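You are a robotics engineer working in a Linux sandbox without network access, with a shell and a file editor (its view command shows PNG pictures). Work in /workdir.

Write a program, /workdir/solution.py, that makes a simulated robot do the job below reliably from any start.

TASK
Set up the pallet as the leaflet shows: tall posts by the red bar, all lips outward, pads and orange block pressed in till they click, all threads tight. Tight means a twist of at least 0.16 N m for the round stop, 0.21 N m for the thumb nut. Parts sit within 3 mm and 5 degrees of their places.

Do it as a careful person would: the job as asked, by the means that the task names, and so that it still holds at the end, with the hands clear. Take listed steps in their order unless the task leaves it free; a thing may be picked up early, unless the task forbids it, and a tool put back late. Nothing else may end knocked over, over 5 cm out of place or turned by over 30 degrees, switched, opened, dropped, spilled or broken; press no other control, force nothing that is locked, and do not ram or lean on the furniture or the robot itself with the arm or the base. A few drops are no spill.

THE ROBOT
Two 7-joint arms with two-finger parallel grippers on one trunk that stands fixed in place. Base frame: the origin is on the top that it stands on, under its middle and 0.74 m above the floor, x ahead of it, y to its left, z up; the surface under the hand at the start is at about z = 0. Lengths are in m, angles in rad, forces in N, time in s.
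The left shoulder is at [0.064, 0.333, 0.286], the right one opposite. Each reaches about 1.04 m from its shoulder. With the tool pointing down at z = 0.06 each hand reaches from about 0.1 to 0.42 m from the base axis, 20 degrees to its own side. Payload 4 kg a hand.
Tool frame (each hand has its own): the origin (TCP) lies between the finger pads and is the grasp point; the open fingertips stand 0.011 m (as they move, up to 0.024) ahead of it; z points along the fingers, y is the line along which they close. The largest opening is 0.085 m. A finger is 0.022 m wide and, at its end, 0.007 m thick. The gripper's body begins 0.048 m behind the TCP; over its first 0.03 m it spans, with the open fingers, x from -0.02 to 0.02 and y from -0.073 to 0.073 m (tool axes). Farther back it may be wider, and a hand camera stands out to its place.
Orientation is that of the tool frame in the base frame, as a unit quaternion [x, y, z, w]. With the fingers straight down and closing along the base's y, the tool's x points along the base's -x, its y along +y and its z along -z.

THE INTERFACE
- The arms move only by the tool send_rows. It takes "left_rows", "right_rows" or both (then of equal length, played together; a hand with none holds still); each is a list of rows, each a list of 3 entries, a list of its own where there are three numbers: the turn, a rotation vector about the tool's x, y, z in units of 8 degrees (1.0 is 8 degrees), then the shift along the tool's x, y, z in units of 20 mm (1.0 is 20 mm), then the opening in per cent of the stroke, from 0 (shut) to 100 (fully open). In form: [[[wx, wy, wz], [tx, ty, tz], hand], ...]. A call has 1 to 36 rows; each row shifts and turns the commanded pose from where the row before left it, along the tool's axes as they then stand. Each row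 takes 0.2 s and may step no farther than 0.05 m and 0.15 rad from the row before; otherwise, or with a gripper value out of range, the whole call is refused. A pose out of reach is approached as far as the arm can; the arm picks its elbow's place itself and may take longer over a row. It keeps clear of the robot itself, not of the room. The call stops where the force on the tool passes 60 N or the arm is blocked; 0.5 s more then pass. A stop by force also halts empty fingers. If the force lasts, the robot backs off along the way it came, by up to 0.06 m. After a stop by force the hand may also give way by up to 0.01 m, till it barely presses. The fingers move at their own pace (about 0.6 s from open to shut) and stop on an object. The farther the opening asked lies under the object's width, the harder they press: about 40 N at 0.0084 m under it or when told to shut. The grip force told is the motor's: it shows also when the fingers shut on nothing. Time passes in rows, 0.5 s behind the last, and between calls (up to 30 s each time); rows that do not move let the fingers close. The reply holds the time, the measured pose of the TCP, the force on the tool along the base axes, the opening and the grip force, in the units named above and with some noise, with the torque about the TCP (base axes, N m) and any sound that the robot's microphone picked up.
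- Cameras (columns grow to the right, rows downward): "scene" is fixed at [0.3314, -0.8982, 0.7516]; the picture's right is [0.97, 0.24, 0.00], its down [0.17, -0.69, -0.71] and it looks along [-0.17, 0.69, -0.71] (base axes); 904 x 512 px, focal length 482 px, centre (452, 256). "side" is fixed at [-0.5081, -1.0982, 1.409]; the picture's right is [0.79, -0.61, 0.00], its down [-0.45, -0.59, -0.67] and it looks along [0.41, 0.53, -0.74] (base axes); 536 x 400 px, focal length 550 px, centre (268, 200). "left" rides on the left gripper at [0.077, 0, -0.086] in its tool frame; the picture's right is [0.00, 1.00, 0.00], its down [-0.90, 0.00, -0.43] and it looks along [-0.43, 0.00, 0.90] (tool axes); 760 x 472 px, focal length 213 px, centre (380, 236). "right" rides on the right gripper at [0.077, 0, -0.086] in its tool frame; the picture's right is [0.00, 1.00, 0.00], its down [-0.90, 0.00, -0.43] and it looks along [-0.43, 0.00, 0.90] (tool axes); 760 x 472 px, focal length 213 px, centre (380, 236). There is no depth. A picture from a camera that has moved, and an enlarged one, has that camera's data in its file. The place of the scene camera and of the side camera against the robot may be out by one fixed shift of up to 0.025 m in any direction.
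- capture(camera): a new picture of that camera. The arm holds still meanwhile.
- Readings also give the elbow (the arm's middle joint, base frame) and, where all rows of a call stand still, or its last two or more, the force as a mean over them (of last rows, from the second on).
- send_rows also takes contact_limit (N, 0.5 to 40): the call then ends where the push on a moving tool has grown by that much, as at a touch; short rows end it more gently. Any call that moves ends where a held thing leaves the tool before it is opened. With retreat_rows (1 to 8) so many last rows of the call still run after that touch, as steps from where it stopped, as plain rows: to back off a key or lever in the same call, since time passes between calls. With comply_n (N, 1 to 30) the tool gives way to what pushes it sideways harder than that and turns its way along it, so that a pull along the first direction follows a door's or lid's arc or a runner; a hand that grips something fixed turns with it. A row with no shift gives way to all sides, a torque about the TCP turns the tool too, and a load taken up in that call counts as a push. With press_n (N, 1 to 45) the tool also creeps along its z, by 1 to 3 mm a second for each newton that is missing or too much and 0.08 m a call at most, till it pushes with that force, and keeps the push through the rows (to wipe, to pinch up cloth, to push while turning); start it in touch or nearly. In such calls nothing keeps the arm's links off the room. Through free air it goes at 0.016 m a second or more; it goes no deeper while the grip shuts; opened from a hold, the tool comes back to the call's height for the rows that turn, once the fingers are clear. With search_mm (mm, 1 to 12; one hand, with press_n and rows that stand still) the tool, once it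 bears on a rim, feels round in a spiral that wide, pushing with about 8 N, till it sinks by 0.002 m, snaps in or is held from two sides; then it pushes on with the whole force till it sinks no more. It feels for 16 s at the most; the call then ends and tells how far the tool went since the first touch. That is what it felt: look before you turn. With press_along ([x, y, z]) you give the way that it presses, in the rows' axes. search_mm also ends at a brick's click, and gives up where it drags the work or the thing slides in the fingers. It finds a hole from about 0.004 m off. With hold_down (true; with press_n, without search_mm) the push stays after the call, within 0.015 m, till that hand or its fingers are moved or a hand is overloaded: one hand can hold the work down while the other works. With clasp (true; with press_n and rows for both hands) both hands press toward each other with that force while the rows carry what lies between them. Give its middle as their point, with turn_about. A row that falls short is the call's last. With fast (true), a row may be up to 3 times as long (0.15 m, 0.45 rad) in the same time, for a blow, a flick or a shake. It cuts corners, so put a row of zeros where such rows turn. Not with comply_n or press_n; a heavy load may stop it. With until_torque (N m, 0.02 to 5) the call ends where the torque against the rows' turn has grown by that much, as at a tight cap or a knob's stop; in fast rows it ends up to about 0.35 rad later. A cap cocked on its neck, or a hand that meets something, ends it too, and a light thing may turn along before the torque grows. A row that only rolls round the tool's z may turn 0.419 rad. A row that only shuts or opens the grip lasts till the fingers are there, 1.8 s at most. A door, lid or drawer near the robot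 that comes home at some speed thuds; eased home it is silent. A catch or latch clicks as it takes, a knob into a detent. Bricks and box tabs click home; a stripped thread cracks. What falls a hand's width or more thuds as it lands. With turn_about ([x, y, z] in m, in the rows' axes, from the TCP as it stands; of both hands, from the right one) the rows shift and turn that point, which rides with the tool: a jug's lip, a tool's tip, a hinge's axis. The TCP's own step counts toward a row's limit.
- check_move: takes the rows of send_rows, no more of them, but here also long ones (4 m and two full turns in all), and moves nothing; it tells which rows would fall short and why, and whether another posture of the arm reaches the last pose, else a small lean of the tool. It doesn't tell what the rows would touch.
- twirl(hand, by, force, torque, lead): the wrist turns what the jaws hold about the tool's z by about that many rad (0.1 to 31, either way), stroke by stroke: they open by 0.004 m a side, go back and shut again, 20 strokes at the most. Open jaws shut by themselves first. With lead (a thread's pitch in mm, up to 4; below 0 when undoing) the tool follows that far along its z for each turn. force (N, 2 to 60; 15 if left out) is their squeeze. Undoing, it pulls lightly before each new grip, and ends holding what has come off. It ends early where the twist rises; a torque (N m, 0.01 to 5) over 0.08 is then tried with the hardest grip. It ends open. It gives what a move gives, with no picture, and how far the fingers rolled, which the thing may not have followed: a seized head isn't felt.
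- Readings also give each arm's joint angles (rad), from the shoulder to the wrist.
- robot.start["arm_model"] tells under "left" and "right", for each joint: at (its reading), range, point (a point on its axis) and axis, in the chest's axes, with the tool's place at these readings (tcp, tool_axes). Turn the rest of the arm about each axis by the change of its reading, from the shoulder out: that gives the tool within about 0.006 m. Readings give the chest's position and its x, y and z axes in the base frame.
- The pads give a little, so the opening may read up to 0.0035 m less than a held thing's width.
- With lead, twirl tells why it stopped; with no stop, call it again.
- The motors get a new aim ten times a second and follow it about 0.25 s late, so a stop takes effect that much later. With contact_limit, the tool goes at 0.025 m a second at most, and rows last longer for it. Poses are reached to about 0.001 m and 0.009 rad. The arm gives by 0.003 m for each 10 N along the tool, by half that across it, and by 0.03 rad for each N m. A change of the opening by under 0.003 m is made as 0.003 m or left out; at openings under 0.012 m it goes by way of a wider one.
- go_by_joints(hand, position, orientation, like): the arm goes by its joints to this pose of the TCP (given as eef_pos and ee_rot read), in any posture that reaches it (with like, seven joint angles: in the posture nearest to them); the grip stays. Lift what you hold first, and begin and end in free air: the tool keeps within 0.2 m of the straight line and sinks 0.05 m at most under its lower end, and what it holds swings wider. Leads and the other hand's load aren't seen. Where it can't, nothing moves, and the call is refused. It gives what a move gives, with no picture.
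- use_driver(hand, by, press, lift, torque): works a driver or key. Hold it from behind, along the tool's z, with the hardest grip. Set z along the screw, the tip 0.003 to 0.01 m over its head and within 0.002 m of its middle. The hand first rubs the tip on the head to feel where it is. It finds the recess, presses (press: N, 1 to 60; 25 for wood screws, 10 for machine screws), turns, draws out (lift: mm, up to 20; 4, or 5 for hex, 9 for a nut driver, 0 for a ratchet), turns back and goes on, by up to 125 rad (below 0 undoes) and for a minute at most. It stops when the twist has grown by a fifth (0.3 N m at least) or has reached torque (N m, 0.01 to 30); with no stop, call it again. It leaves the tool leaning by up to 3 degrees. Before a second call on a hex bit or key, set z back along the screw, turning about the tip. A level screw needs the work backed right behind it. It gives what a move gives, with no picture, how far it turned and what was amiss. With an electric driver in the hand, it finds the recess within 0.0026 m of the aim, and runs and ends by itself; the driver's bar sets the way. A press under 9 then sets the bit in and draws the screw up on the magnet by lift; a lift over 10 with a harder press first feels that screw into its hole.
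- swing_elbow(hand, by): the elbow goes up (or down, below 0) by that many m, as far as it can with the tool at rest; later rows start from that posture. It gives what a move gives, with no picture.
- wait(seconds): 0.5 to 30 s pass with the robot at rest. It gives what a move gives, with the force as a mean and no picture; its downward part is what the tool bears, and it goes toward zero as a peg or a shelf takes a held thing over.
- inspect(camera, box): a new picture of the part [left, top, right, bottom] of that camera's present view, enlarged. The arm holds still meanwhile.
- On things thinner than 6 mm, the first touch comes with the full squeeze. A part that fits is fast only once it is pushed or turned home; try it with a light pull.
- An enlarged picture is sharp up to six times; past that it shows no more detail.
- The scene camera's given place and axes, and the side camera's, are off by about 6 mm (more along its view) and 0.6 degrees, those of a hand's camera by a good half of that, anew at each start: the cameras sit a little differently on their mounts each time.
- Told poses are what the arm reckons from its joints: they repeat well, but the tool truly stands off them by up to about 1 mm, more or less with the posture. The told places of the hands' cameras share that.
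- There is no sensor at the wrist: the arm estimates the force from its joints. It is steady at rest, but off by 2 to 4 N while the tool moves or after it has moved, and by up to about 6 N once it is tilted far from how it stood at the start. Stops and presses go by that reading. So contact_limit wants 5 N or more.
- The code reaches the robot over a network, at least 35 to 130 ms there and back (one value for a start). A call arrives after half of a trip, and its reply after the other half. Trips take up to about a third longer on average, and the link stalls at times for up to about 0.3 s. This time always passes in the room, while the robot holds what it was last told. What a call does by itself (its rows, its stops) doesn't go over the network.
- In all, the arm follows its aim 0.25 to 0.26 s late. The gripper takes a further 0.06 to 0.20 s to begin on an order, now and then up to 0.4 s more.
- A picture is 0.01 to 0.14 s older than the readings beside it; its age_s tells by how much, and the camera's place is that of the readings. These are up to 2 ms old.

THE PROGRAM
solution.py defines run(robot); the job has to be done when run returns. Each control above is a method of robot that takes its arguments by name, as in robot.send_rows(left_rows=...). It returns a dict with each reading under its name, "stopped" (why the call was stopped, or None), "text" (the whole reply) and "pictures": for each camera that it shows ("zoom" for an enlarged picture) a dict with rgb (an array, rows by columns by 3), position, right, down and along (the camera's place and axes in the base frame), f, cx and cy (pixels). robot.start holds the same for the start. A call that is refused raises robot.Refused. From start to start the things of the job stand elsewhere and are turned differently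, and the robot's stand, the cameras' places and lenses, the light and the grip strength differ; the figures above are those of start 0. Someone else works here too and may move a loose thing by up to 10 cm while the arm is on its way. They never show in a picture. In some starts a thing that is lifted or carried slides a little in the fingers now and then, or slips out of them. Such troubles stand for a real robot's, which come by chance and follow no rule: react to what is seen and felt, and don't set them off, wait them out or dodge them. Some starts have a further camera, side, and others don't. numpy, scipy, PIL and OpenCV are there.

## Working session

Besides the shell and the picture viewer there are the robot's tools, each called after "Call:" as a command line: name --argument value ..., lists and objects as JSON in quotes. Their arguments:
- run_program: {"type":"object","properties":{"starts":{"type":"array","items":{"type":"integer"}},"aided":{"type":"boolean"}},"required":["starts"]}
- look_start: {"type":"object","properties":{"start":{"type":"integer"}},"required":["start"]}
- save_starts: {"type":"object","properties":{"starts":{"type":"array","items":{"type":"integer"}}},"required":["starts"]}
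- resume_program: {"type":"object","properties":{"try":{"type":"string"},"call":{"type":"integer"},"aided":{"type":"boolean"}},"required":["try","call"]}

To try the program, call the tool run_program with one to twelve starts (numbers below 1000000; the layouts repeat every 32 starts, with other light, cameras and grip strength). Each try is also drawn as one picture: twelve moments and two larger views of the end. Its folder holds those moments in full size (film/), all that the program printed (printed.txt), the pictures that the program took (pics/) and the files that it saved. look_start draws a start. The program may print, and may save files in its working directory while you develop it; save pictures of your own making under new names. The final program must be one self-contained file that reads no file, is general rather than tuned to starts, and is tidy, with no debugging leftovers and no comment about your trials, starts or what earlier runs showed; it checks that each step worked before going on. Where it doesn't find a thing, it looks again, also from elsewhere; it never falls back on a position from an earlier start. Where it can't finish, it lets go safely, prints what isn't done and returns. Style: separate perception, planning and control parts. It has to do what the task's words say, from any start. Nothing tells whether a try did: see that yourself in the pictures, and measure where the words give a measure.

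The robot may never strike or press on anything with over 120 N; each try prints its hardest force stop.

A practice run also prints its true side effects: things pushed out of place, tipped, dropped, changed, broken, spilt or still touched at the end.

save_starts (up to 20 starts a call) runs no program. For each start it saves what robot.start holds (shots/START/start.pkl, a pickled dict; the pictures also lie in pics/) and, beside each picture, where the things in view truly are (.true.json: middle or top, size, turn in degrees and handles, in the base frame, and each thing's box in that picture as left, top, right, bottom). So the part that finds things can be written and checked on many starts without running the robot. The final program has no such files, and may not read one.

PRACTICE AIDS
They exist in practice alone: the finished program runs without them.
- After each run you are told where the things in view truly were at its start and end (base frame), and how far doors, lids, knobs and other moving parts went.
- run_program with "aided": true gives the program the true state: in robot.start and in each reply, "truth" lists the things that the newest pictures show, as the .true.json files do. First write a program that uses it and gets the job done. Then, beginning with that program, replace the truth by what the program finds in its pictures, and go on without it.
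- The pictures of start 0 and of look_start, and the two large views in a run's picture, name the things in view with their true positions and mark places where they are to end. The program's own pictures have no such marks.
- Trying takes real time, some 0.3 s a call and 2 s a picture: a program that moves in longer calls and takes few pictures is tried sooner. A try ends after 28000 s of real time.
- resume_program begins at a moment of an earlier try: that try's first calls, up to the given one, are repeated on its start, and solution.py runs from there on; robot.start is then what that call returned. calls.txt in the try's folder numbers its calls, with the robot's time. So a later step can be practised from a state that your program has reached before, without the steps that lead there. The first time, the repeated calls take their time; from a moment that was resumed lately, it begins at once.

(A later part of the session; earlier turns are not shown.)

```bash
cd /workdir && cat src/20_kin.py src/21_body.py src/30_view.py src/31_locate.py
```

```text
# =============================================================================
# The robot's body
# =============================================================================

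class Kinematics:
    """Forward and inverse kinematics of one arm, on stacks of postures."""

    def __init__(self, model, chest):
        self.limits = np.array(model["range"])
        points, axes = np.array(model["point"]) + chest, unit(model["axis"])
        self._set(points, axes, pose(np.array(model["tcp"]) + chest, self._square(model["tool_axes"])))
        links = self.links(-np.array([model["at"]]))[0]
        self._set(np.einsum("kij,kj->ki", links[:, :3, :3], points) + links[:, :3, 3],
                  np.einsum("kij,kj->ki", links[:, :3, :3], axes), links[6] @ self.tool)
        self.shoulder = np.array([*self.points[0, :2], self.points[1, 2]])
        self.upper = self.points[3, 2] - self.points[1, 2]
        self.fore = self.points[5, 2] - self.points[3, 2]
        self.hand = self.tool[2, 3] - self.points[5, 2]

    @staticmethod
    def _square(tool_axes):
        return frame(tool_axes[2], tool_axes[1])

    def _set(self, points, axes, tool):
        self.points, self.axes, self.tool = points, axes, tool
        self.cross = np.cross(axes[:, None], -np.eye(3))

    def links(self, q):
        """How each of the seven links is moved from the upright zero posture."""
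        s, c = np.sin(q)[..., None, None], np.cos(q)[..., None, None]
        R = np.eye(3) + s * self.cross + (1 - c) * (self.cross @ self.cross)
        T = pose(self.points - (R @ self.points[..., None])[..., 0], R)
        for k in range(1, 7):
            T[:, k] = T[:, k - 1] @ T[:, k]
        return T

    def forward(self, q):
        return self.links(q)[:, 6] @ self.tool

    def joints(self, q):
        """The places of the joints and the pose of the tool."""
        T = self.links(q)
        return (T[..., :3, :3] @ self.points[..., None])[..., 0] + T[..., :3, 3], T[:, 6] @ self.tool

    def follow(self, q, target, rounds=5):
        """The postures nearest to q that put the tool at target, and which of them do."""
        q = q.copy()
        for k in range(rounds + 1):
            T = self.links(q)
            tool = T[:, 6] @ self.tool
            error = np.concatenate([target[:, :3, 3] - tool[:, :3, 3],
                                    0.5 * np.cross(tool[:, :3, :3], target[:, :3, :3], axis=1).sum(2)], 1)
            if k == rounds:
                break
            axes = (T[..., :3, :3] @ self.axes[..., None])[..., 0]
            points = (T[..., :3, :3] @ self.points[..., None])[..., 0] + T[..., :3, 3]
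            J = np.concatenate([np.cross(axes, tool[:, None, :3, 3] - points), axes], 2)
            step = (J @ np.linalg.solve(np.swapaxes(J, 1, 2) @ J + 1e-5 * np.eye(6), error[..., None]))[..., 0]
            q += step / np.maximum(1, np.abs(step).max(1, keepdims=True) / 0.4)
        return q, (self.play(q) > 0.04) & (np.abs(error).max(1) < 5e-4) & (angle_between(tool, target) < 0.1)

    def play(self, q):
        """How far the postures keep from the joints' ends, and from a straight elbow."""
        return np.minimum(np.minimum(q - self.limits[:, 0], self.limits[:, 1] - q).min(1), q[:, 3] - 0.15)

    def guess(self, target, swivel):
        """Postures for tool poses, good to a centimetre; swivel swings the elbow away from its highest place."""
        wrist = target[:, :3, 3] - self.hand * target[:, :3, 2] - self.shoulder
        span = np.linalg.norm(wrist, axis=1, keepdims=True)
        line = wrist / span
        along = (self.upper ** 2 - self.fore ** 2 + span ** 2) / (2 * span)
        side = unit(np.cross(Z, line))
        out = np.cos(swivel) * np.cross(line, side) + np.sin(swivel) * side
        elbow = along * line + np.sqrt(np.maximum(self.upper ** 2 - along ** 2, 1e-4)) * out
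        q = np.zeros((len(target), 7))
        back = np.tile(np.eye(3), (len(target), 1, 1))
        for k, way in ((0, unit(elbow)), (2, unit(wrist - elbow)), (4, target[:, :3, 2])):
            way = (back @ way[..., None])[..., 0]
            lean = np.cross(self.axes[k + 1], Z)
            q[:, k] = np.arctan2(np.cross(lean, way) @ self.axes[k], way @ lean)
            q[:, k + 1] = np.arccos(np.clip(way[:, 2], -1, 1))
            back = rot(-q[:, k + 1, None] * self.axes[k + 1]) @ rot(-q[:, k, None] * self.axes[k]) @ back
        roll = (back @ target[:, :3, :1])[..., 0]
        q[:, 6] = np.arctan2(np.cross(self.tool[:3, 0], roll) @ self.axes[6], roll @ self.tool[:3, 0])
        leans_back = np.abs(q[:, 2]) > np.pi / 2
        q[leans_back, :3] = (q[leans_back, :3] * (1, -1, 1) + (0, np.pi, 0)) % (2 * np.pi) - np.pi
        return q


STROKE = 0.085
PARKED = np.array([0, -0.2, 0, 1.5, 0, 0.6])
CAMERA = pose((0.0768, 0, -0.0862), frame((-0.4305, 0, 0.9026), (-0.9026, 0, -0.4305)))


def fingertip(gap):
    """How far the fingertips stand ahead of the TCP."""
    return np.sqrt(0.0575 ** 2 - (gap / 2 - 0.0057) ** 2) - 0.033


def fingers(gap):
    g, tip = gap / 2 / MM, fingertip(gap) / MM
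    knuckle = (0, 61, -62 - 0.6 * g)
    one = (box((-11, g, tip - 38), (11, g + 7.5, tip)) + box((-9, g + 7, tip - 45), (9, g + 13.5, tip - 6))
           + beam((0, g + 11, tip - 22), (0, g + 26, tip - 54), X, 13, 6)
           + beam((0, g + 25.5, tip - 45), knuckle, X, 14, 8)
           + beam((0, g + 7.5, tip - 39), (0, 13.2, -77.5), X, 19.5, 6))
    return one + one.moved(turn(Z, np.pi))


PALM = box((-13, -25, -62), (13, 25, -49)) + box((-18, -42, -100), (18, 42, -62))
WRIST = (rod((0, 0, -225), (0, 0, -100), 39) + box((-55, -20, -121), (-30, 20, -81))
         + beam((35, 0, -122), (70, 0, -106), Y, 6, 6) + beam((67, 0, -105), (95, 0, -92), Y, 17, 12)
         + box((30, -46, -165), (83, 46, -140)))


def hand(gap):
    return fingers(gap) + PALM + WRIST


@functools.cache
def hand_skin(gap_mm, spacing, shut_mm=None):
    """Points over the hand, closer together on the fingers; with shut_mm also over the way that they close."""
    parts = fingers(gap_mm * MM)
    points = [parts[[0, 1, 5, 6]].skin(spacing), (parts[[2, 3, 4, 7, 8, 9]] + (PALM + WRIST).grown(3 * MM)).skin(2.2 * spacing)]
    if shut_mm:
        points.append(fingers(shut_mm * MM)[[0, 5]].skin(spacing))
    return np.concatenate(points)


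@dataclass(eq=False)
class Arm:
    """The state of one arm, as last read."""
    side: str
    kinematics: Kinematics
    q: np.ndarray = None
    tool: np.ndarray = None
    gap: float = STROKE
    force: np.ndarray = None

    def parked(self):
        """The arm as it stands when it keeps out of the way."""
        q = np.append(PARKED, self.q[6])
        return replace(self, q=q, tool=self.kinematics.forward(q[None])[0])

    def links(self):
        (_, shoulder, _, elbow, _, wrist, _), tool = (stack[0] for stack in self.kinematics.joints(self.q[None]))
        return (rod(shoulder, elbow, 0.055, 1) + rod(elbow, wrist, 0.05, 1)
                + rod(wrist, apply(tool, -0.22 * Z[None])[0], 0.048, 1))

    def bulk(self):
        """The arm as an obstacle."""
        joints = self.kinematics.joints(self.q[None])[0][0, [3, 5]]
        return (self.links() + joined(rod(joint - 0.055 * Z, joint + 0.055 * Z, 0.06, 1) for joint in joints)
                + box((-55, -76, -225), (98, 76, 25)).moved(self.tool))


def trunk_solids(shoulders):
    """What stands fixed: the camera mast between the arms, and each arm's foot."""
    solids = (rod((0, 0, 0), (0, 0, 100), 44) + box((-112, -30, 88), (80, 30, 128))
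              + rod((0, 0, 120), (-168, 0, 745), 20) + box((-190, -90, 740), (-65, 90, 915)))
    for shoulder in shoulders:
        foot = rod((0, 0, 0), (0, 0, 290), 49) + box((-62, -28, 0), (0, 28, 125))
        solids += foot.moved(pose(shoulder * (1, 1, 0)))
    return solids


# =============================================================================
# Perception
# =============================================================================

class View:
    """One picture with its camera. mount is the shared correction of the camera's told pose."""

    def __init__(self, picture, mount, screens=Solids()):
        self.rgb, self.mount, self.screens = picture["rgb"], mount, screens
        self.told = pose(picture["position"], frame(picture["along"], picture["down"]))
        self.f, self.centre = picture["f"], np.array([picture["cx"], picture["cy"]]) - 0.5
        self.size = np.array(self.rgb.shape[1::-1])

    @property
    def pose(self):
        return self.told @ self.mount.error

    @property
    def eye(self):
        return self.pose[:3, 3]

    def project(self, points):
        local = (points - self.eye) @ self.pose[:3, :3]
        return self.centre + self.f * local[..., :2] / np.maximum(local[..., 2:], 1e-3), local[..., 2]

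    def rays(self, pixels):
        flat = (np.asarray(pixels, float) - self.centre) / self.f
        return unit(np.concatenate([flat, np.ones(flat.shape[:-1] + (1,))], -1)) @ self.pose[:3, :3].T

    def at_height(self, pixels, z):
        rays = self.rays(pixels)
        return self.eye + rays * (z - self.eye[2]) / np.minimum(rays[..., 2:], -1e-3)

    def inside(self, pixels, border=2):
        return ((pixels > border) & (pixels < self.size - 1 - border)).all(-1)

    def sees(self, points, border=2):
        pixels, depth = self.project(points)
        return self.inside(pixels, border) & (depth > 0.02) & ~self.screens.hide(points, self.eye)

    @staticmethod
    def sample(image, pixels):
        flat = np.clip(pixels, -9, 9999).astype(np.float32).reshape(-1, 2)
        padded = np.resize(flat, (len(flat) // 1024 + 1, 1024, 2))
        values = cv2.remap(image, padded, None, cv2.INTER_LINEAR, borderMode=cv2.BORDER_REPLICATE)
        return values.reshape((-1,) + image.shape[2:])[:len(flat)].reshape(pixels.shape[:-1] + image.shape[2:])

    @functools.lru_cache(maxsize=32)
    def blurred(self, sigma):
        return cv2.GaussianBlur(self.rgb.astype(np.float32), (0, 0), sigma)

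    def tint(self):
        """Greenness, warmth and brightness of each pixel against those of the bench."""
        r, g, b = np.moveaxis(np.log(self.blurred(1) + 4), -1, 0)
        tint = np.stack([g - (r + b) / 2, r - b, (r + g + b) / 3], -1)
        coarse = tint[::4, ::4]
        green = coarse[(coarse[..., 0] > 0.16) & (np.abs(coarse[..., 1]) < 0.4) & (coarse[..., 2] > 3.6)]
        if len(green) > 0.12 * coarse[..., 0].size:
            self.mount.bench = np.median(green, 0)
        return tint - self.mount.bench.astype(np.float32)

    @functools.lru_cache(maxsize=96)
    def mask(self, colour):
        """How much each pixel is of that colour, from 0 to 1."""
        green, warm, light = np.moveaxis(self.tint(), -1, 0)
        if colour == "bench":
            return ramp(green, -0.13, -0.07) * ramp(np.abs(warm), 0.25, 0.15)
        if colour == "blue":
            return ramp(warm, -0.3, -0.6)
        hue = (green + 0.19) / np.maximum(warm - 0.2, 0.1)
        if colour in ("red", "orange"):
            return ramp(warm, 0.45, 0.8) * (ramp(hue, -0.15, -0.3) if colour == "red" else ramp(hue, -0.3, -0.15))
        if colour == "black":
            dark = np.maximum(ramp(green, -0.03, -0.09) * ramp(light, -0.2, -0.45) * ramp(warm, 0.02, 0.09),
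                              ramp(light, -1.05, -1.3) * ramp(warm, -0.15, -0.03))
            brass = ramp(warm, 0.45, 0.7) * ramp(hue, 0.15, 0.25)
            return np.maximum(dark * ramp(warm, 0.6, 0.45), brass)
        grey = ramp(green, -0.05, -0.12) * ramp(green, -0.36, -0.28) * ramp(warm, 0.5, 0.36)
        if colour == "cream":
            return grey * ramp(warm, 0.06, 0.12) * ramp(light, -1.1, -0.7)
        return grey * ramp(warm, 0.11, 0.05) * ramp(warm, -0.3, -0.18) * ramp(light, 0.35, 0.15)

    def cover(self, solids):
        """The pixels that the solids take up."""
        image = np.zeros(self.rgb.shape[:2], np.uint8)
        for corners in solids.corners():
            depth = self.project(corners)[1] - 0.01
            front, back = depth > 0, depth <= 0
            if front.any():
                share = (depth[front, None] / (depth[front, None] - depth[back]))[..., None]
                cut = (corners[front, None] * (1 - share) + corners[back] * share).reshape(-1, 3)
                pixels = self.project(np.concatenate([corners[front], cut]))[0]
                cv2.fillConvexPoly(image, cv2.convexHull(np.round(pixels).astype(np.int32)), 1)
        return image > 0


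@dataclass
class Mount:
    """What is learnt about a camera: how it truly sits, and how the bench's green looks to it."""
    error: np.ndarray = field(default_factory=lambda: np.eye(4))
    bench: np.ndarray = field(default_factory=lambda: np.array([0.21, -0.06, 4.55]))


@dataclass
class Edges:
    """Edge points of a shape, and where a picture shows them."""
    view: View
    points: np.ndarray
    pixels: np.ndarray
    normals: np.ndarray
    weights: np.ndarray
    stretch: np.ndarray
    outline: np.ndarray

    def misfit(self, T):
        """How far each point is off across its edge (m), and how a twist in the camera's frame moves it."""
        local = apply(inverse(self.view.pose) @ T, self.points)
        flat = local[:, :2] / local[:, 2:]
        off = (((self.pixels - self.view.centre) / self.view.f - flat) * self.normals).sum(1) * local[:, 2]
        slope = np.column_stack([self.normals, -(self.normals * flat).sum(1)])
        return off, np.column_stack([slope, np.cross(local, slope)])


def find_edges(shape, T, view, reach, others=Solids()):
    """Looks up to reach (m) to both sides of each visible edge point for that edge in the picture."""
    eye = apply(inverse(T), view.eye[None])[0]
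    facing = np.einsum("nkj,nj->nk", shape.faces, unit(eye - shape.points))
    outline = facing[:, 0] * facing[:, 1] < 0
    is_rim = shape.sorts == RIM
    inner = (shape.sorts == CREASE) & (facing.min(1) > 0.12) & (reach < 2.1 * MM)
    use = np.flatnonzero(outline | inner | is_rim & (facing[:, 0] > 0.25))
    use = use[~shape.solids.grown(-0.5 * MM).hide(shape.points[use], eye)]
    points = apply(T, shape.points[use])
    seen = view.sees(points) & ~others.hide(points, view.eye)
    use, points = use[seen], points[seen]
    if not len(use):
        return Edges(view, points, *np.zeros((2, 0, 2)), *np.zeros((2, 0)), np.zeros(0, bool))
    pixels, depth = view.project(points)
    along = unit(view.project(points + 1e-4 * shape.tangents[use] @ T[:3, :3].T)[0] - pixels)
    normals = along[:, ::-1] * [1, -1]
    outward = view.project(points + 1e-4 * shape.outward[use] @ T[:3, :3].T)[0] - pixels
    normals *= np.where((normals * outward).sum(1) < 0, -1, 1)[:, None]

    span = max(reach * view.f / np.median(depth), 2.5)
    step = max(span / 12, 0.7)
    offsets = np.arange(-int(span / step) - 2, int(span / step) + 3) * step
    lines = pixels[:, None] + offsets[:, None] * normals[:, None]
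    image = view.blurred(1 if step < 1.6 else 2)
    profile = sum(view.sample(image, lines + k * max(step, 1.5) * along[:, None]) for k in (-1, 0, 1)) / 3
    change = profile[:, 2:] - profile[:, :-2]
    slope = np.linalg.norm(change, axis=2)
    contrast = slope[:, 1:-1] / (profile[:, 2:-2].mean(2) + 25) / min(step, 1.5)
    peak = (slope[:, 1:-1] >= slope[:, :-2]) & (slope[:, 1:-1] > slope[:, 2:])
    own, beyond = (view.sample(view.mask(shape.colour), lines[:, 2:-2] + k * max(2.2, step) * normals[:, None])
                   for k in (-1, 1))
    likely = np.where(outline[use, None], (0.05 + 0.95 * own) * (1 - 0.65 * beyond), 0.5 * own * beyond)
    likely = np.where(is_rim[use, None], (0.05 + 0.95 * own) * (change[:, 1:-1].sum(2) < 0), likely)
    worth = peak * likely * ramp(contrast, 0.02, 0.06) * (0.5 + np.minimum(contrast, 0.5))
    best = (worth * np.exp(-(offsets[2:-2] / span) ** 2)).argmax(1)
    rows = np.arange(len(use))
    left, top, right = (slope[rows, best + k] for k in range(3))
    offset = offsets[best + 2] + step * np.clip(0.5 * (right - left) / (2 * top - left - right + 1e-6), -0.5, 0.5)
    return Edges(view, shape.points[use], pixels + offset[:, None] * normals, normals, worth[rows, best],
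                 shape.stretch[use], outline[use] | is_rim[use])


def twist_map(T):
    """Carries a twist (shift, turn) from the frame T into the frame that T is given in."""
    M = np.zeros((6, 6))
    M[:3, :3] = M[3:, 3:] = T[:3, :3]
    M[:3, 3:] = np.cross(T[:3, 3], T[:3, :3], axis=0)
    return M


def twisted(T, twist):
    return T @ pose(twist[:3], rot(twist[3:]))


def twist_between(A, B):
    D = inverse(A) @ B
    return np.concatenate([D[:3, 3], Rotation.from_matrix(D[:3, :3]).as_rotvec()])


def robust(off, scale):
    return np.maximum(1 - (off / scale) ** 2, 0) ** 2


FREE = (0.02, 0.02, 0.02, 0.5, 0.5, 0.5)
LEVEL = (0.02, 0.02, 1e-6, 1e-6, 1e-6, 0.5)
MOUNT_SLACK = (0.004, 0.004, 0.006, 0.006, 0.006, 0.006)
EDGE_NOISE = 0.7 * MM


def fit(shape, T, views, reaches, slack=FREE, axes=np.eye(3), others=Solids(), doubt=0.6 * MM, mount=None):
    """Moves a shape from T onto its edges in the views; gives its pose and how well it then agrees with them.

    slack is how freely it moves, along and about the axes; doubt is how far each view may be off by itself.
    If the views' common mount is given, it is corrected as well.
    """
    start = pivot = pose(apply(T, shape.middle[None])[0], axes)
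    hold = inverse(start) @ T
    sights = [pose(axes=frame(axes.T @ (start[:3, 3] - view.eye), axes.T @ view.pose[:3, 1])) for view in views]
    nudges = np.zeros((len(views), 6))
    spread = np.array([1, 1, 3.5] + [0.4 / shape.radius] * 3) * doubt

    def seen_by(k):
        return twisted(pivot @ sights[k], nudges[k]) @ inverse(sights[k]) @ hold

    for reach in np.array(reaches) * MM:
        found = [find_edges(shape, seen_by(k), view, reach, others) for k, view in enumerate(views)]
        stiffness = np.concatenate([slack, MOUNT_SLACK] + [spread * min(1, 3 * doubt / reach) ** 3] * len(views)) ** -2.0
        for scale in (1.6, 1.1):
            moved = [twist_between(start, pivot), twist_between(np.eye(4), mount.error if mount else np.eye(4)), *nudges]
            H, g = np.diag(stiffness), -stiffness * np.concatenate(moved)
            for k, edges in enumerate(found):
                off, by_camera = edges.misfit(seen_by(k))
                by_shape = by_camera @ twist_map(inverse(edges.view.pose) @ pivot)
                J = np.hstack([by_shape, -by_camera * bool(mount), by_shape @ twist_map(sights[k])])
                weight = edges.weights * edges.stretch * robust(off, scale * reach) / EDGE_NOISE ** 2
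                which = np.r_[:12, 6 * k + 12:6 * k + 18]
                H[np.ix_(which, which)] += J.T @ (J * weight[:, None])
                g[which] += J.T @ (weight * off)
            step = np.linalg.solve(H, g).reshape(-1, 6)
            pivot, nudges = twisted(pivot, step[0]), nudges + step[2:]
            if mount:
                mount.error = twisted(mount.error, step[1])
    shown, total = np.sum([agreement(shape, seen_by(k), view, others, doubt) for k, view in enumerate(views)], 0)
    return pivot @ hold, shown / (total + 5) - 0.003 * ((nudges / spread) ** 2).sum(1).mean()


def agreement(shape, T, view, others, finest):
    """How many of a shape's edge points a view shows where they should be, and how many it ought to."""
    grain = max(finest, 0.5 * MM, 1.2 * np.linalg.norm(T[:3, 3] - view.eye) / view.f)
    edges = find_edges(shape, T, view, min(1.5 * grain, max(2 * MM, 2 * finest)), others)
    weight = edges.stretch * np.where(edges.outline, 1, 0.4)
    return (weight * ramp(edges.weights, 0.02, 0.15) * robust(edges.misfit(T)[0], 2 * grain)).sum(), weight.sum()


class Patch:
    """A small picture, aimed straight at a place, of how well each pixel speaks for a colour."""

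    def __init__(self, view, shape, place, play, alike, cells=14):
        self.eye, self.cell = view.eye, shape.radius / cells
        self.axes = frame(place - view.eye, view.pose[:3, 1])
        self.range = np.linalg.norm(place - view.eye)
        self.half, self.margin = cells + 3, int(play / self.cell) + 2
        steps = (np.arange(2 * (2 * (self.half + self.margin) + 1)) / 2 - self.half - self.margin - 0.25) * self.cell
        points = place + steps[None, :, None] * self.axes[:, 0] + steps[:, None, None] * self.axes[:, 1]
        pixels = view.project(points)[0]
        evidence = 2 * view.sample(view.mask(shape.colour), pixels) - 1
        flat = points.reshape(-1, 3)
        evidence[alike.hide(self.eye + 4 * (flat - self.eye), self.eye).reshape(evidence.shape) & (evidence > 0)] = 0
        evidence[~view.sees(flat).reshape(evidence.shape)] = 0
        self.evidence = cv2.resize(evidence, None, fx=0.5, fy=0.5, interpolation=cv2.INTER_AREA)

    def flat(self, points):
        local = (points - self.eye) @ self.axes
        return local[..., :2] / local[..., 2:] * self.range / self.cell

    def scores(self, hulls, shifts):
        """The evidence within the outline of the hulls, for each of the shifts of flat()."""
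        stencil = np.zeros((2 * self.half + 1,) * 2, np.uint8)
        for hull in hulls:
            outline = cv2.convexHull(np.round((self.flat(hull) + self.half) * 16).astype(np.int32))
            cv2.fillConvexPoly(stencil, outline, 1, shift=4)
        sums = cv2.matchTemplate(self.evidence, stencil.astype(np.float32), cv2.TM_CCORR)
        cell = np.clip(np.round(shifts).astype(int) + self.margin, 0, 2 * self.margin)
        return sums[cell[:, 1], cell[:, 0]] * self.cell ** 2


def likely_poses(shape, views, place, orientations, play, alike, count):
    """The poses near a place, among the given orientations, whose outlines take in most of the colour."""
    patches = [Patch(view, shape, place, 1.6 * play, alike) for view in views]
    steps = np.linspace(-play, play, 2 * min(int(play / patches[0].cell), 7) + 1)
    places = place + np.stack(np.meshgrid(steps, steps, steps), -1).reshape(-1, 3)
    shifts = [patch.flat(places) for patch in patches]
    hulls = [corners - shape.middle for corners in shape.solids.grown(-0.4 * patches[0].cell).corners()]
    found = []
    for R in orientations:
        turned = [hull @ R.T + place for hull in hulls]
        total = sum(patch.scores(turned, shift) for patch, shift in zip(patches, shifts))
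        total[places[:, 2] + ((shape.corners - shape.middle) @ R[2]).min() < -2.5 * MM] = -1
        best = total.argmax()
        found.append((total[best], pose(places[best] - R @ shape.middle, R)))
    poses = []
    for _, T in sorted(found, key=lambda item: -item[0]):
        if all(shape.difference(T, other)[1] > 0.45 for other in poses):
            poses.append(T)
        if len(poses) == count:
            break
    return poses
```

```bash
cd /workdir && cat src/32_scene.py src/33_find.py src/40_space.py src/41_stance.py
```

```text
def ground_grid(low, high, cell, z=0.0):
    xs, ys = (np.arange(a, b, cell) for a, b in zip(low, high))
    return np.stack(np.broadcast_arrays(xs[:, None], ys[None], z), -1)


def find_bench(views):
    """The bench's frame: its green top gives the place, and the beige walls on two sides the way round."""
    cell, grid = 0.01, ground_grid((-1.5, -1.5), (1.501, 1.501), 0.01)
    points = grid.reshape(-1, 3)
    green = np.max([np.where(view.sees(points), view.sample(view.mask("bench"), view.project(points)[0]), -1)
                    for view in views], 0).reshape(grid.shape[:2])
    evidence = np.where(green < 0, 0, 1.15 * green - 0.15).astype(np.float32)
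    found = []
    for yaw in np.radians(np.arange(-90, 90, 1.5)):
        turned = cv2.warpAffine(evidence, cv2.getRotationMatrix2D((150, 150), -np.degrees(yaw), 1), evidence.shape)
        sums = cv2.blur(turned, tuple(int(round(2 * half / cell)) | 1 for half in BENCH[::-1]))
        best = np.unravel_index(sums.argmax(), sums.shape)
        found.append((sums[best], turn(Z, yaw) @ pose(grid[best])))
    bench = max(found, key=lambda item: item[0])[1]

    around = ground_grid(-BENCH - 0.3, BENCH + 0.3, 0.03).reshape(-1, 3)
    beyond = np.abs(around[:, :2]) - BENCH
    around = around[(beyond.max(1) > 0.07) & (beyond.min(1) < 0)]
    walled = np.where((around[:, :2] > BENCH).any(1), 1, -1)
    around = apply(bench, around)
    votes = 0
    for view in views:
        greenness, warmth, _ = view.sample(view.tint(), view.project(around)[0]).T
        votes += (view.sees(around) * (greenness < -0.1) * walled * np.clip(warmth - 0.07, -0.1, 0.1)).sum()
    return bench if votes > 0 else bench @ turn(Z, np.pi)


@dataclass(eq=False)
class Thing:
    """Something on the bench; base is what it has been mounted on."""
    kind: str
    shape: Shape
    pose: np.ndarray
    score: float = 1.0
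    base: "Thing" = None

    @property
    def middle(self):
        return apply(self.pose, self.shape.middle[None])[0]

    @property
    def solids(self):
        return self.shape.solids.moved(self.pose)

    @property
    def bulk(self):
        return self.shape.bulk.moved(self.pose)

    @property
    def corners(self):
        return apply(self.pose, self.shape.corners)


class Scene:
    """All that is known about the room.

    doubt is how far the bench may be off, and unexplored the height that unknown things may reach up to.
    """

    def __init__(self, arms):
        self.arms, self.things = arms, []
        self.trunk = trunk_solids([arm.kinematics.shoulder for arm in arms])
        self.bench, self.doubt, self.unexplored = np.eye(4), 0.035, 0.27

    def of_kind(self, kind):
        return [thing for thing in self.things if thing.kind == kind]

    @property
    def deck(self):
        return self.of_kind("deck")[0]

    def move(self, thing, T):
        """Gives a thing a new pose, and takes along what is mounted on it."""
        for other in self.things:
            if other.base is thing:
                self.move(other, T @ inverse(thing.pose) @ other.pose)
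        thing.pose = T

    def missing(self):
        return [name for name, kind in KINDS.items() for _ in range(kind.count - len(self.of_kind(name)))]

    def bulk(self, *without):
        return joined(thing.bulk for thing in self.things if thing not in without)

    def screens(self, *without):
        """What the things surely hide from view."""
        return joined(thing.solids for thing in self.things if thing not in without).grown(-MM)

    def coloured(self, colour):
        return joined(thing.solids for thing in self.things if thing.shape.colour == colour)

    def robot(self):
        """The robot as it now stands in the way of the cameras."""
        return self.trunk + joined(arm.links() + hand(max(arm.gap - 3 * MM, 0)).moved(arm.tool) for arm in self.arms)

    def space(self, arm, *without, parked=False):
        top = box((*-BENCH - 0.03, -0.1), (*BENCH + 0.03, self.unexplored), 1)
        others = joined((other.parked() if parked else other).bulk() for other in self.arms if other is not arm)
        return Space(arm, top.moved(self.bench), ROOM.grown(self.doubt).moved(self.bench) + self.trunk + others + self.bulk(*without))

    def around(self, place, radius, cell=0.005):
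        ground = self.ground(cell, 0.01)
        return ground[np.linalg.norm((ground - place)[:, :2], axis=1) < radius]

    def ground(self, cell, border=0.0):
        """Places on the bench that the arms can get at."""
        cells = apply(self.bench, ground_grid(border - BENCH, BENCH - border, cell).reshape(-1, 3))
        reach = np.min([np.linalg.norm((cells - arm.kinematics.shoulder)[:, :2], axis=1) for arm in self.arms], 0)
        return cells[(reach < 0.8) & (self.trunk.distance(cells) > 0)]


def colour_shares(colours, points, views, scene, anywhere=False):
    """In what share of the views that show a point before the bench it has each colour, and how many do."""
    totals, count = np.zeros((len(colours), len(points)), np.float32), np.zeros(len(points), np.float32)
    screens = (BINS.moved(scene.bench) + joined(thing.bulk for thing in scene.of_kind("leaflet"))).grown(8 * MM)
    top = box((*0.015 - BENCH, -MM), (*BENCH - 0.015, 0), 1).moved(scene.bench)
    for view in views:
        pixels, depth = view.project(points)
        seen = np.flatnonzero(view.inside(pixels) & (depth > 0.02))
        columns, rows = np.round(pixels[seen]).astype(int).T
        clear = ((view.cover(top) | anywhere) & ~view.cover(screens + view.screens.grown(4 * MM)))[rows, columns]
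        count[seen[clear]] += 1
        rows, columns = rows[clear], columns[clear]
        for total, colour in zip(totals, colours):
            alike = view.cover(scene.coloured(colour).grown(3 * MM))[rows, columns]
            total[seen[clear]] += view.mask(colour)[rows, columns] * np.where(alike, 0.45, 1)
    return totals / np.maximum(count, 1), count


def sweep(shape, z, levels, views, scene):
    """Finds a large level thing by laying its sections at some heights over the bench, turned every way."""
    cell, reach = 0.01, int(shape.radius / 0.01) + 4
    grid = ground_grid(-BENCH, BENCH, cell)
    points = np.concatenate([apply(scene.bench, grid.reshape(-1, 3)) + level * Z for level in levels])
    (share,), count = colour_shares([shape.colour], points, views, scene, anywhere=True)
    evidence = np.where(count > 0, ramp(share, 0.3, 0.8) - 0.5, 0)
    evidence[scene.bulk().distance(points) < cell] = -0.5
    around = ground_grid([-reach * cell] * 2, [(reach + 0.5) * cell] * 2, cell)
    yaws = np.arange(0, 2 * np.pi / shape.folds, 0.06)
    scores = np.zeros((len(yaws),) + grid.shape[:2])
    for score, yaw in zip(scores, yaws):
        for level, layer in zip(levels, evidence.reshape((-1,) + score.shape)):
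            away = shape.solids.moved(pose(z * Z, rot(yaw * Z))).distance(around + level * Z)
            stencil = np.where(away < 0.5 * cell, 1, np.where((away > cell) & (away < 3 * cell), -0.5, 0))
            score += cv2.filter2D(layer, -1, stencil, borderType=cv2.BORDER_CONSTANT)
    k, *where = np.unravel_index(scores.argmax(), scores.shape)
    return scene.bench @ pose(grid[tuple(where)] + z * Z, rot(yaws[k] * Z))


def find_large(kind, views, scene):
    """The likeliest pose of the leaflet, the deck or a tray."""
    shape, z, levels = LARGE[kind]
    T = sweep(shape, z, levels, views, scene)
    starts = [T, T @ turn(Z, np.pi)] if shape.folds == 1 else [T]
    if kind == "leaflet":
        starts = [max(starts, key=lambda start: start[:3, 1] @ scene.bench[:3, 0])]
    views = [view for view in views if view.sees(apply(T, shape.points[::5])).mean() > 0.1]
    return max((Thing(kind, shape, *fit(shape, start, views, (20, 12, 8, 5, 3), LEVEL, others=scene.screens(), doubt=2 * MM))
                for start in starts), key=by_score)


def by_score(thing):
    return thing.score


@dataclass(eq=False)
class Spot:
    """A place where something of a colour seems to lie, and the close views of it."""
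    colour: str
    place: np.ndarray
    views: list = field(default_factory=list)


def find_spots(kinds, ground, views, scene, spare):
    """The largest lumps of those parts' colours over the ground that no known thing accounts for."""
    colours = [SHAPES[kind].colour for kind in kinds]
    sizes = {SHAPES[kind].colour: SHAPES[kind].radius for kind in sorted(kinds, key=lambda kind: -SHAPES[kind].radius)}
    points = (ground[:, None] + np.arange(0.005, 0.07, 0.008)[:, None] * Z).reshape(-1, 3)
    shares, seen = colour_shares(list(sizes), points, views, scene)
    spots = []
    for (colour, size), share in zip(sizes.items(), shares):
        weights = ramp(share * seen / (seen + 1), 0.45, 0.65) * (points[:, 2] < 0.02 + 1.3 * size)
        inner = np.flatnonzero(weights)
        inner = inner[(scene.bulk() + scene.trunk).distance(points[inner]) > (8 if colour == "cream" else 2) * MM]
        near = cKDTree(points[inner]).query_ball_point(points[inner], size + 3 * MM)
        left = weights[inner]
        for _ in range(colours.count(colour) + spare if len(inner) else 0):
            lump = max(near, key=lambda members: left[members].sum())
            if left[lump].sum() < 0.4 * (size / 0.01) ** 2:
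                break
            spots.append(Spot(colour, np.average(points[inner[lump]], 0, left[lump])))
            left = left * (np.linalg.norm((points[inner] - spots[-1].place)[:, :2], axis=1) > size + 8 * MM)
    return spots


@functools.cache
def all_ways_up(shape):
    """Orientations that cover every way in which a shape can lie."""
    ups = unit([up for up in itertools.product((0, 1, -1), repeat=3) if any(up)])
    kept = np.zeros((0, 4, 4))
    for up in sorted(ups, key=np.count_nonzero):
        for T in turn(Z, circle(20)) @ pose(axes=frame(up, np.eye(3)[np.abs(up).argmin()]).T):
            if not (angle_between((T @ shape.twins(48))[:, None], kept) < 0.2).any():
                kept = np.concatenate([kept, T[None]])
    return kept[:, :3, :3]


def at_rest(thing, views, scene):
    """Sets a part exactly level if it lies flat on the bench or on a tray."""
    shape, T = thing.shape, thing.pose
    up = T[2, :3] * (np.abs(T[2, :3]) > 0.7)
    if not shape.folds and abs(T[2, 2]) < 0.7:
        up = T[2, :3] * (1, 1, 0)
    if unit(up) @ T[2, :3] < np.cos(0.14):
        return thing
    R = rot(np.cross(T[:3, :3] @ unit(up), Z)) @ T[:3, :3]
    level = pose(thing.middle - R @ shape.middle, R)
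    foot = apply(level, shape.corners)[:, 2].min()
    floor = min(FLOORS, key=lambda z: abs(z - foot))
    if abs(floor - foot) < 2 * MM:
        level = shifted(level, (floor - foot) * Z)
    level, score = fit(shape, level, views, (1.5, 1, 0.7), LEVEL, others=scene.screens(thing))
    return replace(thing, pose=level, score=score) if score > thing.score - 0.05 else thing


def recognise(spot, kinds, scene):
    """Which of those kinds of part lies at a spot, and how."""
    alike, others, found = scene.coloured(spot.colour), scene.screens(), []

    def fitted(kind, T, reaches):
        thing = Thing(kind, SHAPES[kind], *fit(SHAPES[kind], T, spot.views[:4], reaches, others=others))
        return replace(thing, score=thing.score - 0.3 * ramp(thing.corners[:, 2].min(), -3 * MM, -8 * MM))

    for kind in kinds:
        shape = SHAPES[kind]
        play, reaches = min(0.006 + 0.35 * shape.radius, 0.022), np.array([4, 3, 1.8, 1.1]) * min(shape.radius / 0.02, 1.2)
        starts = likely_poses(shape, spot.views[:4], spot.place, all_ways_up(shape), play, alike, 8)
        best = max((fitted(kind, T, reaches) for T in starts), key=by_score)
        flips = [best.pose @ pose(shape.middle - R @ shape.middle, R) for R in rot(np.pi * np.array([0 * X, X, Y, Z]))]
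        tried = [fitted(kind, T, (2.5, 1.5, 1, 0.7)) for T in flips]
        log("   flips", kind, [round(float(t.score), 2) for t in tried])
        found += tried
    return at_rest(max(found, key=by_score), spot.views, scene)


def gone(thing, view, scene):
    """Whether a view shows that a thing is no longer where it was."""
    points = thing.solids.grown(-2.5 * MM).skin(max(thing.shape.radius / 6, 3 * MM))
    seen = view.sees(points) & ~(scene.screens(thing).grown(3 * MM) + view.screens.grown(4 * MM)).hide(points, view.eye)
    if seen.mean() < 0.4 or np.linalg.norm(thing.middle - view.eye) > 0.45:
        return False
    return view.sample(view.mask(thing.shape.colour), view.project(points[seen])[0]).mean() < 0.35


def moved_large(thing, views, scene):
    """Whether the views show that a large thing is no longer where it was."""
    shown, total = np.sum([agreement(thing.shape, thing.pose, view, scene.screens(thing), 2.5 * MM) for view in views], 0)
    log("large?", thing.kind, round(shown), round(total))
    return total > 60 and shown < 0.3 * total


# How far things may be from where they are thought to be, along and about the axes.
RESTING = (3 * MM, 3 * MM, 0.4 * MM, 0.02, 0.02, 0.1)
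STANDING = (3 * MM, 3 * MM, 0.7 * MM, 0.003, 0.003, 0.02)
MOUNTED = (0.6 * MM, 0.6 * MM, 0.15 * MM, 0.003, 0.003, 0.01)
HELD = (0.7 * MM, MM, 0.25 * MM, 0.015, 0.025, 0.03)
SLID = (0.5 * MM, MM, 4 * MM, 0.02, 0.08, 0.03)


def track(thing, view, scene, slack, axes=np.eye(3), reach=4, start=None):
    """Fits a thing to one close view, from where it is thought to be or from the given start."""
    reaches = [step for step in (12, 8, 6, 4, 3, 2, 1.2, 0.8, 0.6) if step <= reach]
    return fit(thing.shape, thing.pose if start is None else start, [view], reaches, slack, axes,
               scene.screens(thing).grown(0.8 * MM), 0.15 * MM)


def in_hand(thing, tool, view, scene):
    """The pose of a held part: near to where it was in the fingers, unless it has slid down or swung."""
    firm, score = track(thing, view, scene, HELD, tool[:3, :3], 2)
    aside = abs((apply(firm, thing.shape.middle[None])[0] - thing.middle) @ tool[:3, 0])
    if score > 0.82 and aside < 1.2 * MM:
        return firm, score
    axes = frame(tool[:3, 1], Z)[:, [0, 2, 1]] * (-1, 1, 1)
    swings = [tool @ turn(Y, angle) @ inverse(tool) for angle in ((0,) if score > 0.6 else (0, 0.25, -0.25))]
    slid = max((track(thing, view, scene, SLID, axes, 3, shifted(swing @ thing.pose, -drop * MM * Z))
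                for swing in swings for drop in (2, 6, 11)), key=lambda found: found[1])
    log("  firm", round(score, 2), round(aside * 1e3, 1), "slid", round(slid[1], 2), ((slid[0] - thing.pose)[:3, 3] * 1e3).round(1))
    sank = (slid[0] - thing.pose)[2, 3] < 0 or score < 0.6
    return slid if sank and slid[1] > score + (0.08 if aside < 1.2 * MM else -0.02) else (firm, score)


def on_seat(thing, seat, view, scene):
    """The pose of a part that stands on or over its seat."""
    kind = KINDS[thing.kind]
    slack = (0.25 * MM, 0.25 * MM, 4 * MM, 0.01, 0.01, 0.3 if kind.pitch else 0.02)
    seat = thing.shape.twin_near(seat, thing.pose)
    starts = [shifted(seat @ turn(Z, angle), height * MM * Z) for height in range(0, kind.sunk + 4, 3)
              for angle in ((0, np.pi / 8) if thing.shape.folds == 8 else (0,))]
    return max((track(thing, view, scene, slack, reach=2, start=T) for T in starts), key=lambda found: found[1])


# =============================================================================
# Planning
# =============================================================================

SWIVELS = (0, 0.35, -0.35, 0.7, -0.7, 1.05, -1.05)
BALLS = np.array([(link, share, radius) for link, radius, shares in ((0, 0.06, np.linspace(0.42, 1, 6)),
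                                                                     (1, 0.053, np.linspace(0.15, 1, 7)),
                                                                     (2, 0.048, (0.15, 0.3))) for share in shares])


class Space:
    """Where one arm can go among the obstacles."""

    def __init__(self, arm, floor, standing):
        self.arm, self.kinematics, self.standing, self.obstacles = arm, arm.kinematics, standing, floor + standing

    def hand_room(self, tools, points, floor=True):
        """For each tool pose, how far the points that ride with the tool keep from the obstacles."""
        obstacles = self.obstacles if floor else self.standing
        rooms = [obstacles.distance(apply(tools[k:k + 400].astype(np.float32), points.astype(np.float32)), 0.03).min(1)
                 for k in range(0, len(tools), 400)]
        return np.concatenate(rooms) if rooms else np.zeros(0)

    def arm_room(self, q):
        """For each posture, how far the links keep from the obstacles, and the hand from the upper arm."""
        joints, tool = self.kinematics.joints(q)
        chain = np.concatenate([joints[:, [1, 3, 5]], tool[:, None, :3, 3]], 1)
        link, share = BALLS[:, 0].astype(int), BALLS[:, 1, None]
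        balls = chain[:, link] * (1 - share) + chain[:, link + 1] * share
        room = (self.obstacles.distance(balls, 0.12) - BALLS[:, 2]).min(1)
        corners = apply(tool, rectangle(0.15, 0.14, -0.08, (0.02, 0))) - chain[:, :1]
        corners = np.concatenate([corners, tool[:, None, :3, 3] - chain[:, :1]], 1)
        upper = (chain[:, 1] - chain[:, 0])[:, None]
        along = np.clip((corners * upper).sum(2) / (upper ** 2).sum(2), 0, 1)[..., None]
        return np.minimum(room, np.linalg.norm(corners - along * upper, axis=2).min(1) - 0.06)

    def strain(self, q, room):
        """The cost of postures that come near the joints' ends or the obstacles."""
        play = self.kinematics.play(q)
        return np.where((play > 0.05) & (room > 0.012), 1.5 * ramp(play, 0.3, 0) ** 2 + 2 * ramp(room, 0.05, 0.01), np.inf)

    def postures(self, tools, exact=True, swivels=SWIVELS):
        """The best posture for each tool pose, and its cost (infinite where there is none)."""
        best, costs = np.zeros((len(tools), 7)), np.full(len(tools), np.inf)
        wrist = tools[:, :3, 3] - self.kinematics.hand * tools[:, :3, 2]
        span = np.linalg.norm(wrist - self.kinematics.shoulder, axis=1)
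        within = (span > 0.24) & (span < 0.735)
        for swivel in swivels:
            todo = np.flatnonzero(within & (costs > 0.3 + 0.6 * abs(swivel)))
            q = self.kinematics.guess(tools[todo], swivel)
            ok = self.kinematics.play(q) > (0 if exact else 0.1)
            todo, q = todo[ok], q[ok]
            if exact and len(todo):
                q, ok = self.kinematics.follow(q, tools[todo], 4)
                todo, q = todo[ok], q[ok]
            if len(todo):
                cost = self.strain(q, self.arm_room(q)) + 0.6 * abs(swivel)
                better = cost < costs[todo]
                best[todo[better]], costs[todo[better]] = q[better], cost[better]
        return best, costs

    def glide(self, q, tools):
        """Follows the tool through poses as rows would: the postures reached, as far as they are sound."""
        reached = []
        for tool in tools:
            (q,), (ok,) = self.kinematics.follow(q[None], tool[None])
            if not ok or self.arm_room(q[None])[0] < 0.008:
                break
            reached.append(q)
        return reached

    def _room_along(self, a, b, points):
        q = np.linspace(a, b, int(np.abs(b - a).max() / 0.03) + 2)
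        return np.minimum(self.arm_room(q), self.hand_room(self.kinematics.forward(q), points))

    def path(self, goal, points, rng):
        """Postures that lead clear of everything from the arm's own to the goal, or None."""
        ends = np.array([self.arm.q, goal])
        tools = self.kinematics.forward(ends)
        at_ends = np.minimum(self.arm_room(ends), self.hand_room(tools, points))

        def free(a, b):
            room = self._room_along(a, b, points)
            away = np.abs(np.linspace(a, b, len(room))[:, None] - ends).max(2)
            return (room > np.minimum((at_ends - 2 * MM + 0.04 * away).min(1), 0.022)).all()

        if free(*ends):
            return [goal]
        for height in (0.05, 0.12, 0.2):
            raised, ok = self.kinematics.follow(ends, shifted(tools, height * Z), 8)
            way = [ends[0], *raised[ok], goal]
            if all(free(a, b) for a, b in zip(way, way[1:])):
                return self._shortened(way, free)
        trees = [[(end, None)] for end in ends]
        low, high = self.kinematics.limits.T + [[0.1], [-0.1]]
        for k in range(1500):
            aim = np.clip(ends[0] + rng.random() * (goal - ends[0]) + rng.normal(0, 0.3 + k / 800, 7), low, high)
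            first = self._grow(trees[k % 2], aim, free, 1)
            second = self._grow(trees[1 - k % 2], first[0], free, 20)
            if second[0] is first[0]:
                halves = [self._branch(node) for node in ((first, second) if k % 2 == 0 else (second, first))]
                return self._shortened(halves[0][::-1] + halves[1][1:], free)
        return None

    @staticmethod
    def _grow(tree, aim, free, steps):
        node = min(tree, key=lambda item: np.abs(item[0] - aim).sum())
        for _ in range(steps):
            far = np.abs(aim - node[0]).max()
            q = aim if far < 0.5 else node[0] + (aim - node[0]) * 0.5 / far
            if node[0] is aim or not free(node[0], q):
                break
            node = (q, node)
            tree.append(node)
        return node

    @staticmethod
    def _branch(node):
        postures = []
        while node:
            postures.append(node[0])
            node = node[1]
        return postures

    @staticmethod
    def _shortened(way, free):
        kept, k = [], 0
        while k < len(way) - 1:
            k = next((j for j in range(len(way) - 1, k + 1, -1) if free(way[k], way[j])), k + 1)
            kept.append(way[k])
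        return kept


def stances(scene, arm, targets, earlier, distance, rng, variety=0.0, without=()):
    """Postures, with their worth, from which the hand's camera adds most to what earlier views show of the targets."""
    def sharpness(eye):
        return np.minimum(1.15 * distance / np.linalg.norm(targets - eye, axis=1), 1) ** 2

    screens = scene.screens(*without)
    known = [(view, view.sees(targets) * ~screens.hide(targets, view.eye) * sharpness(view.eye)) for view in earlier]
    need = np.prod([1 - 0.7 * seen for _, seen in known] + [np.ones(len(targets))], 0) + 1e-6
    count = 1500
    aims = targets[rng.choice(len(targets), count, p=need / need.sum())]
    lean = rng.uniform(0, 0.9, (count, 1)) * unit(rng.normal(size=(count, 3)) * (1, 1, 0))
    axes = rot(lean) @ rot(rng.uniform(-np.pi, np.pi, (count, 1)) * Z) @ np.diag([-1., 1, -1])
    tools = pose(aims - axes @ (CAMERA[:3, 3] + distance * unit((-0.25, 0, 1))), axes)
    space = scene.space(arm, parked=True)
    tools = tools[(np.abs(apply(inverse(scene.bench), tools[:, :3, 3])[:, :2]) < BENCH + 0.03).all(1)]
    tools = tools[space.hand_room(tools, hand_skin(85, 0.02)) > 0.025]
    postures, costs = space.postures(tools, swivels=SWIVELS[:3])
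    costs += 0.25 * np.abs(postures - arm.q).max(1)
    screens += scene.trunk + joined(other.parked().links() for other in scene.arms if other is not arm)
    own_hand, rated = hand(arm.gap)[:-3], []
    for k in np.flatnonzero(costs < 2.2)[:200]:
        camera = tools[k] @ CAMERA
        eye, local = camera[:3, 3], apply(inverse(camera), targets)
        gain = (np.abs(local[:, :2]) < local[:, 2:] * (1.6, 1.0)).all(1) * sharpness(eye)
        gain *= ~(screens + own_hand.moved(tools[k]) + replace(arm, q=postures[k]).links()[:2]).hide(targets, eye)
        for view, seen in known:
            apart = np.linalg.norm(unit(targets - eye) - unit(targets - view.eye), axis=1)
            gain *= 1 - seen * (0.5 + 0.4 * ramp(apart, 0.7, 0))
            gain *= 1 - variety * ramp(angle_between(camera, view.pose), 2, 0)
        rated.append((gain.sum() * np.exp(-0.3 * costs[k]), k))
    return [(worth, arm, postures[k]) for worth, k in sorted(rated, reverse=True)[:5] if worth > 0]
```

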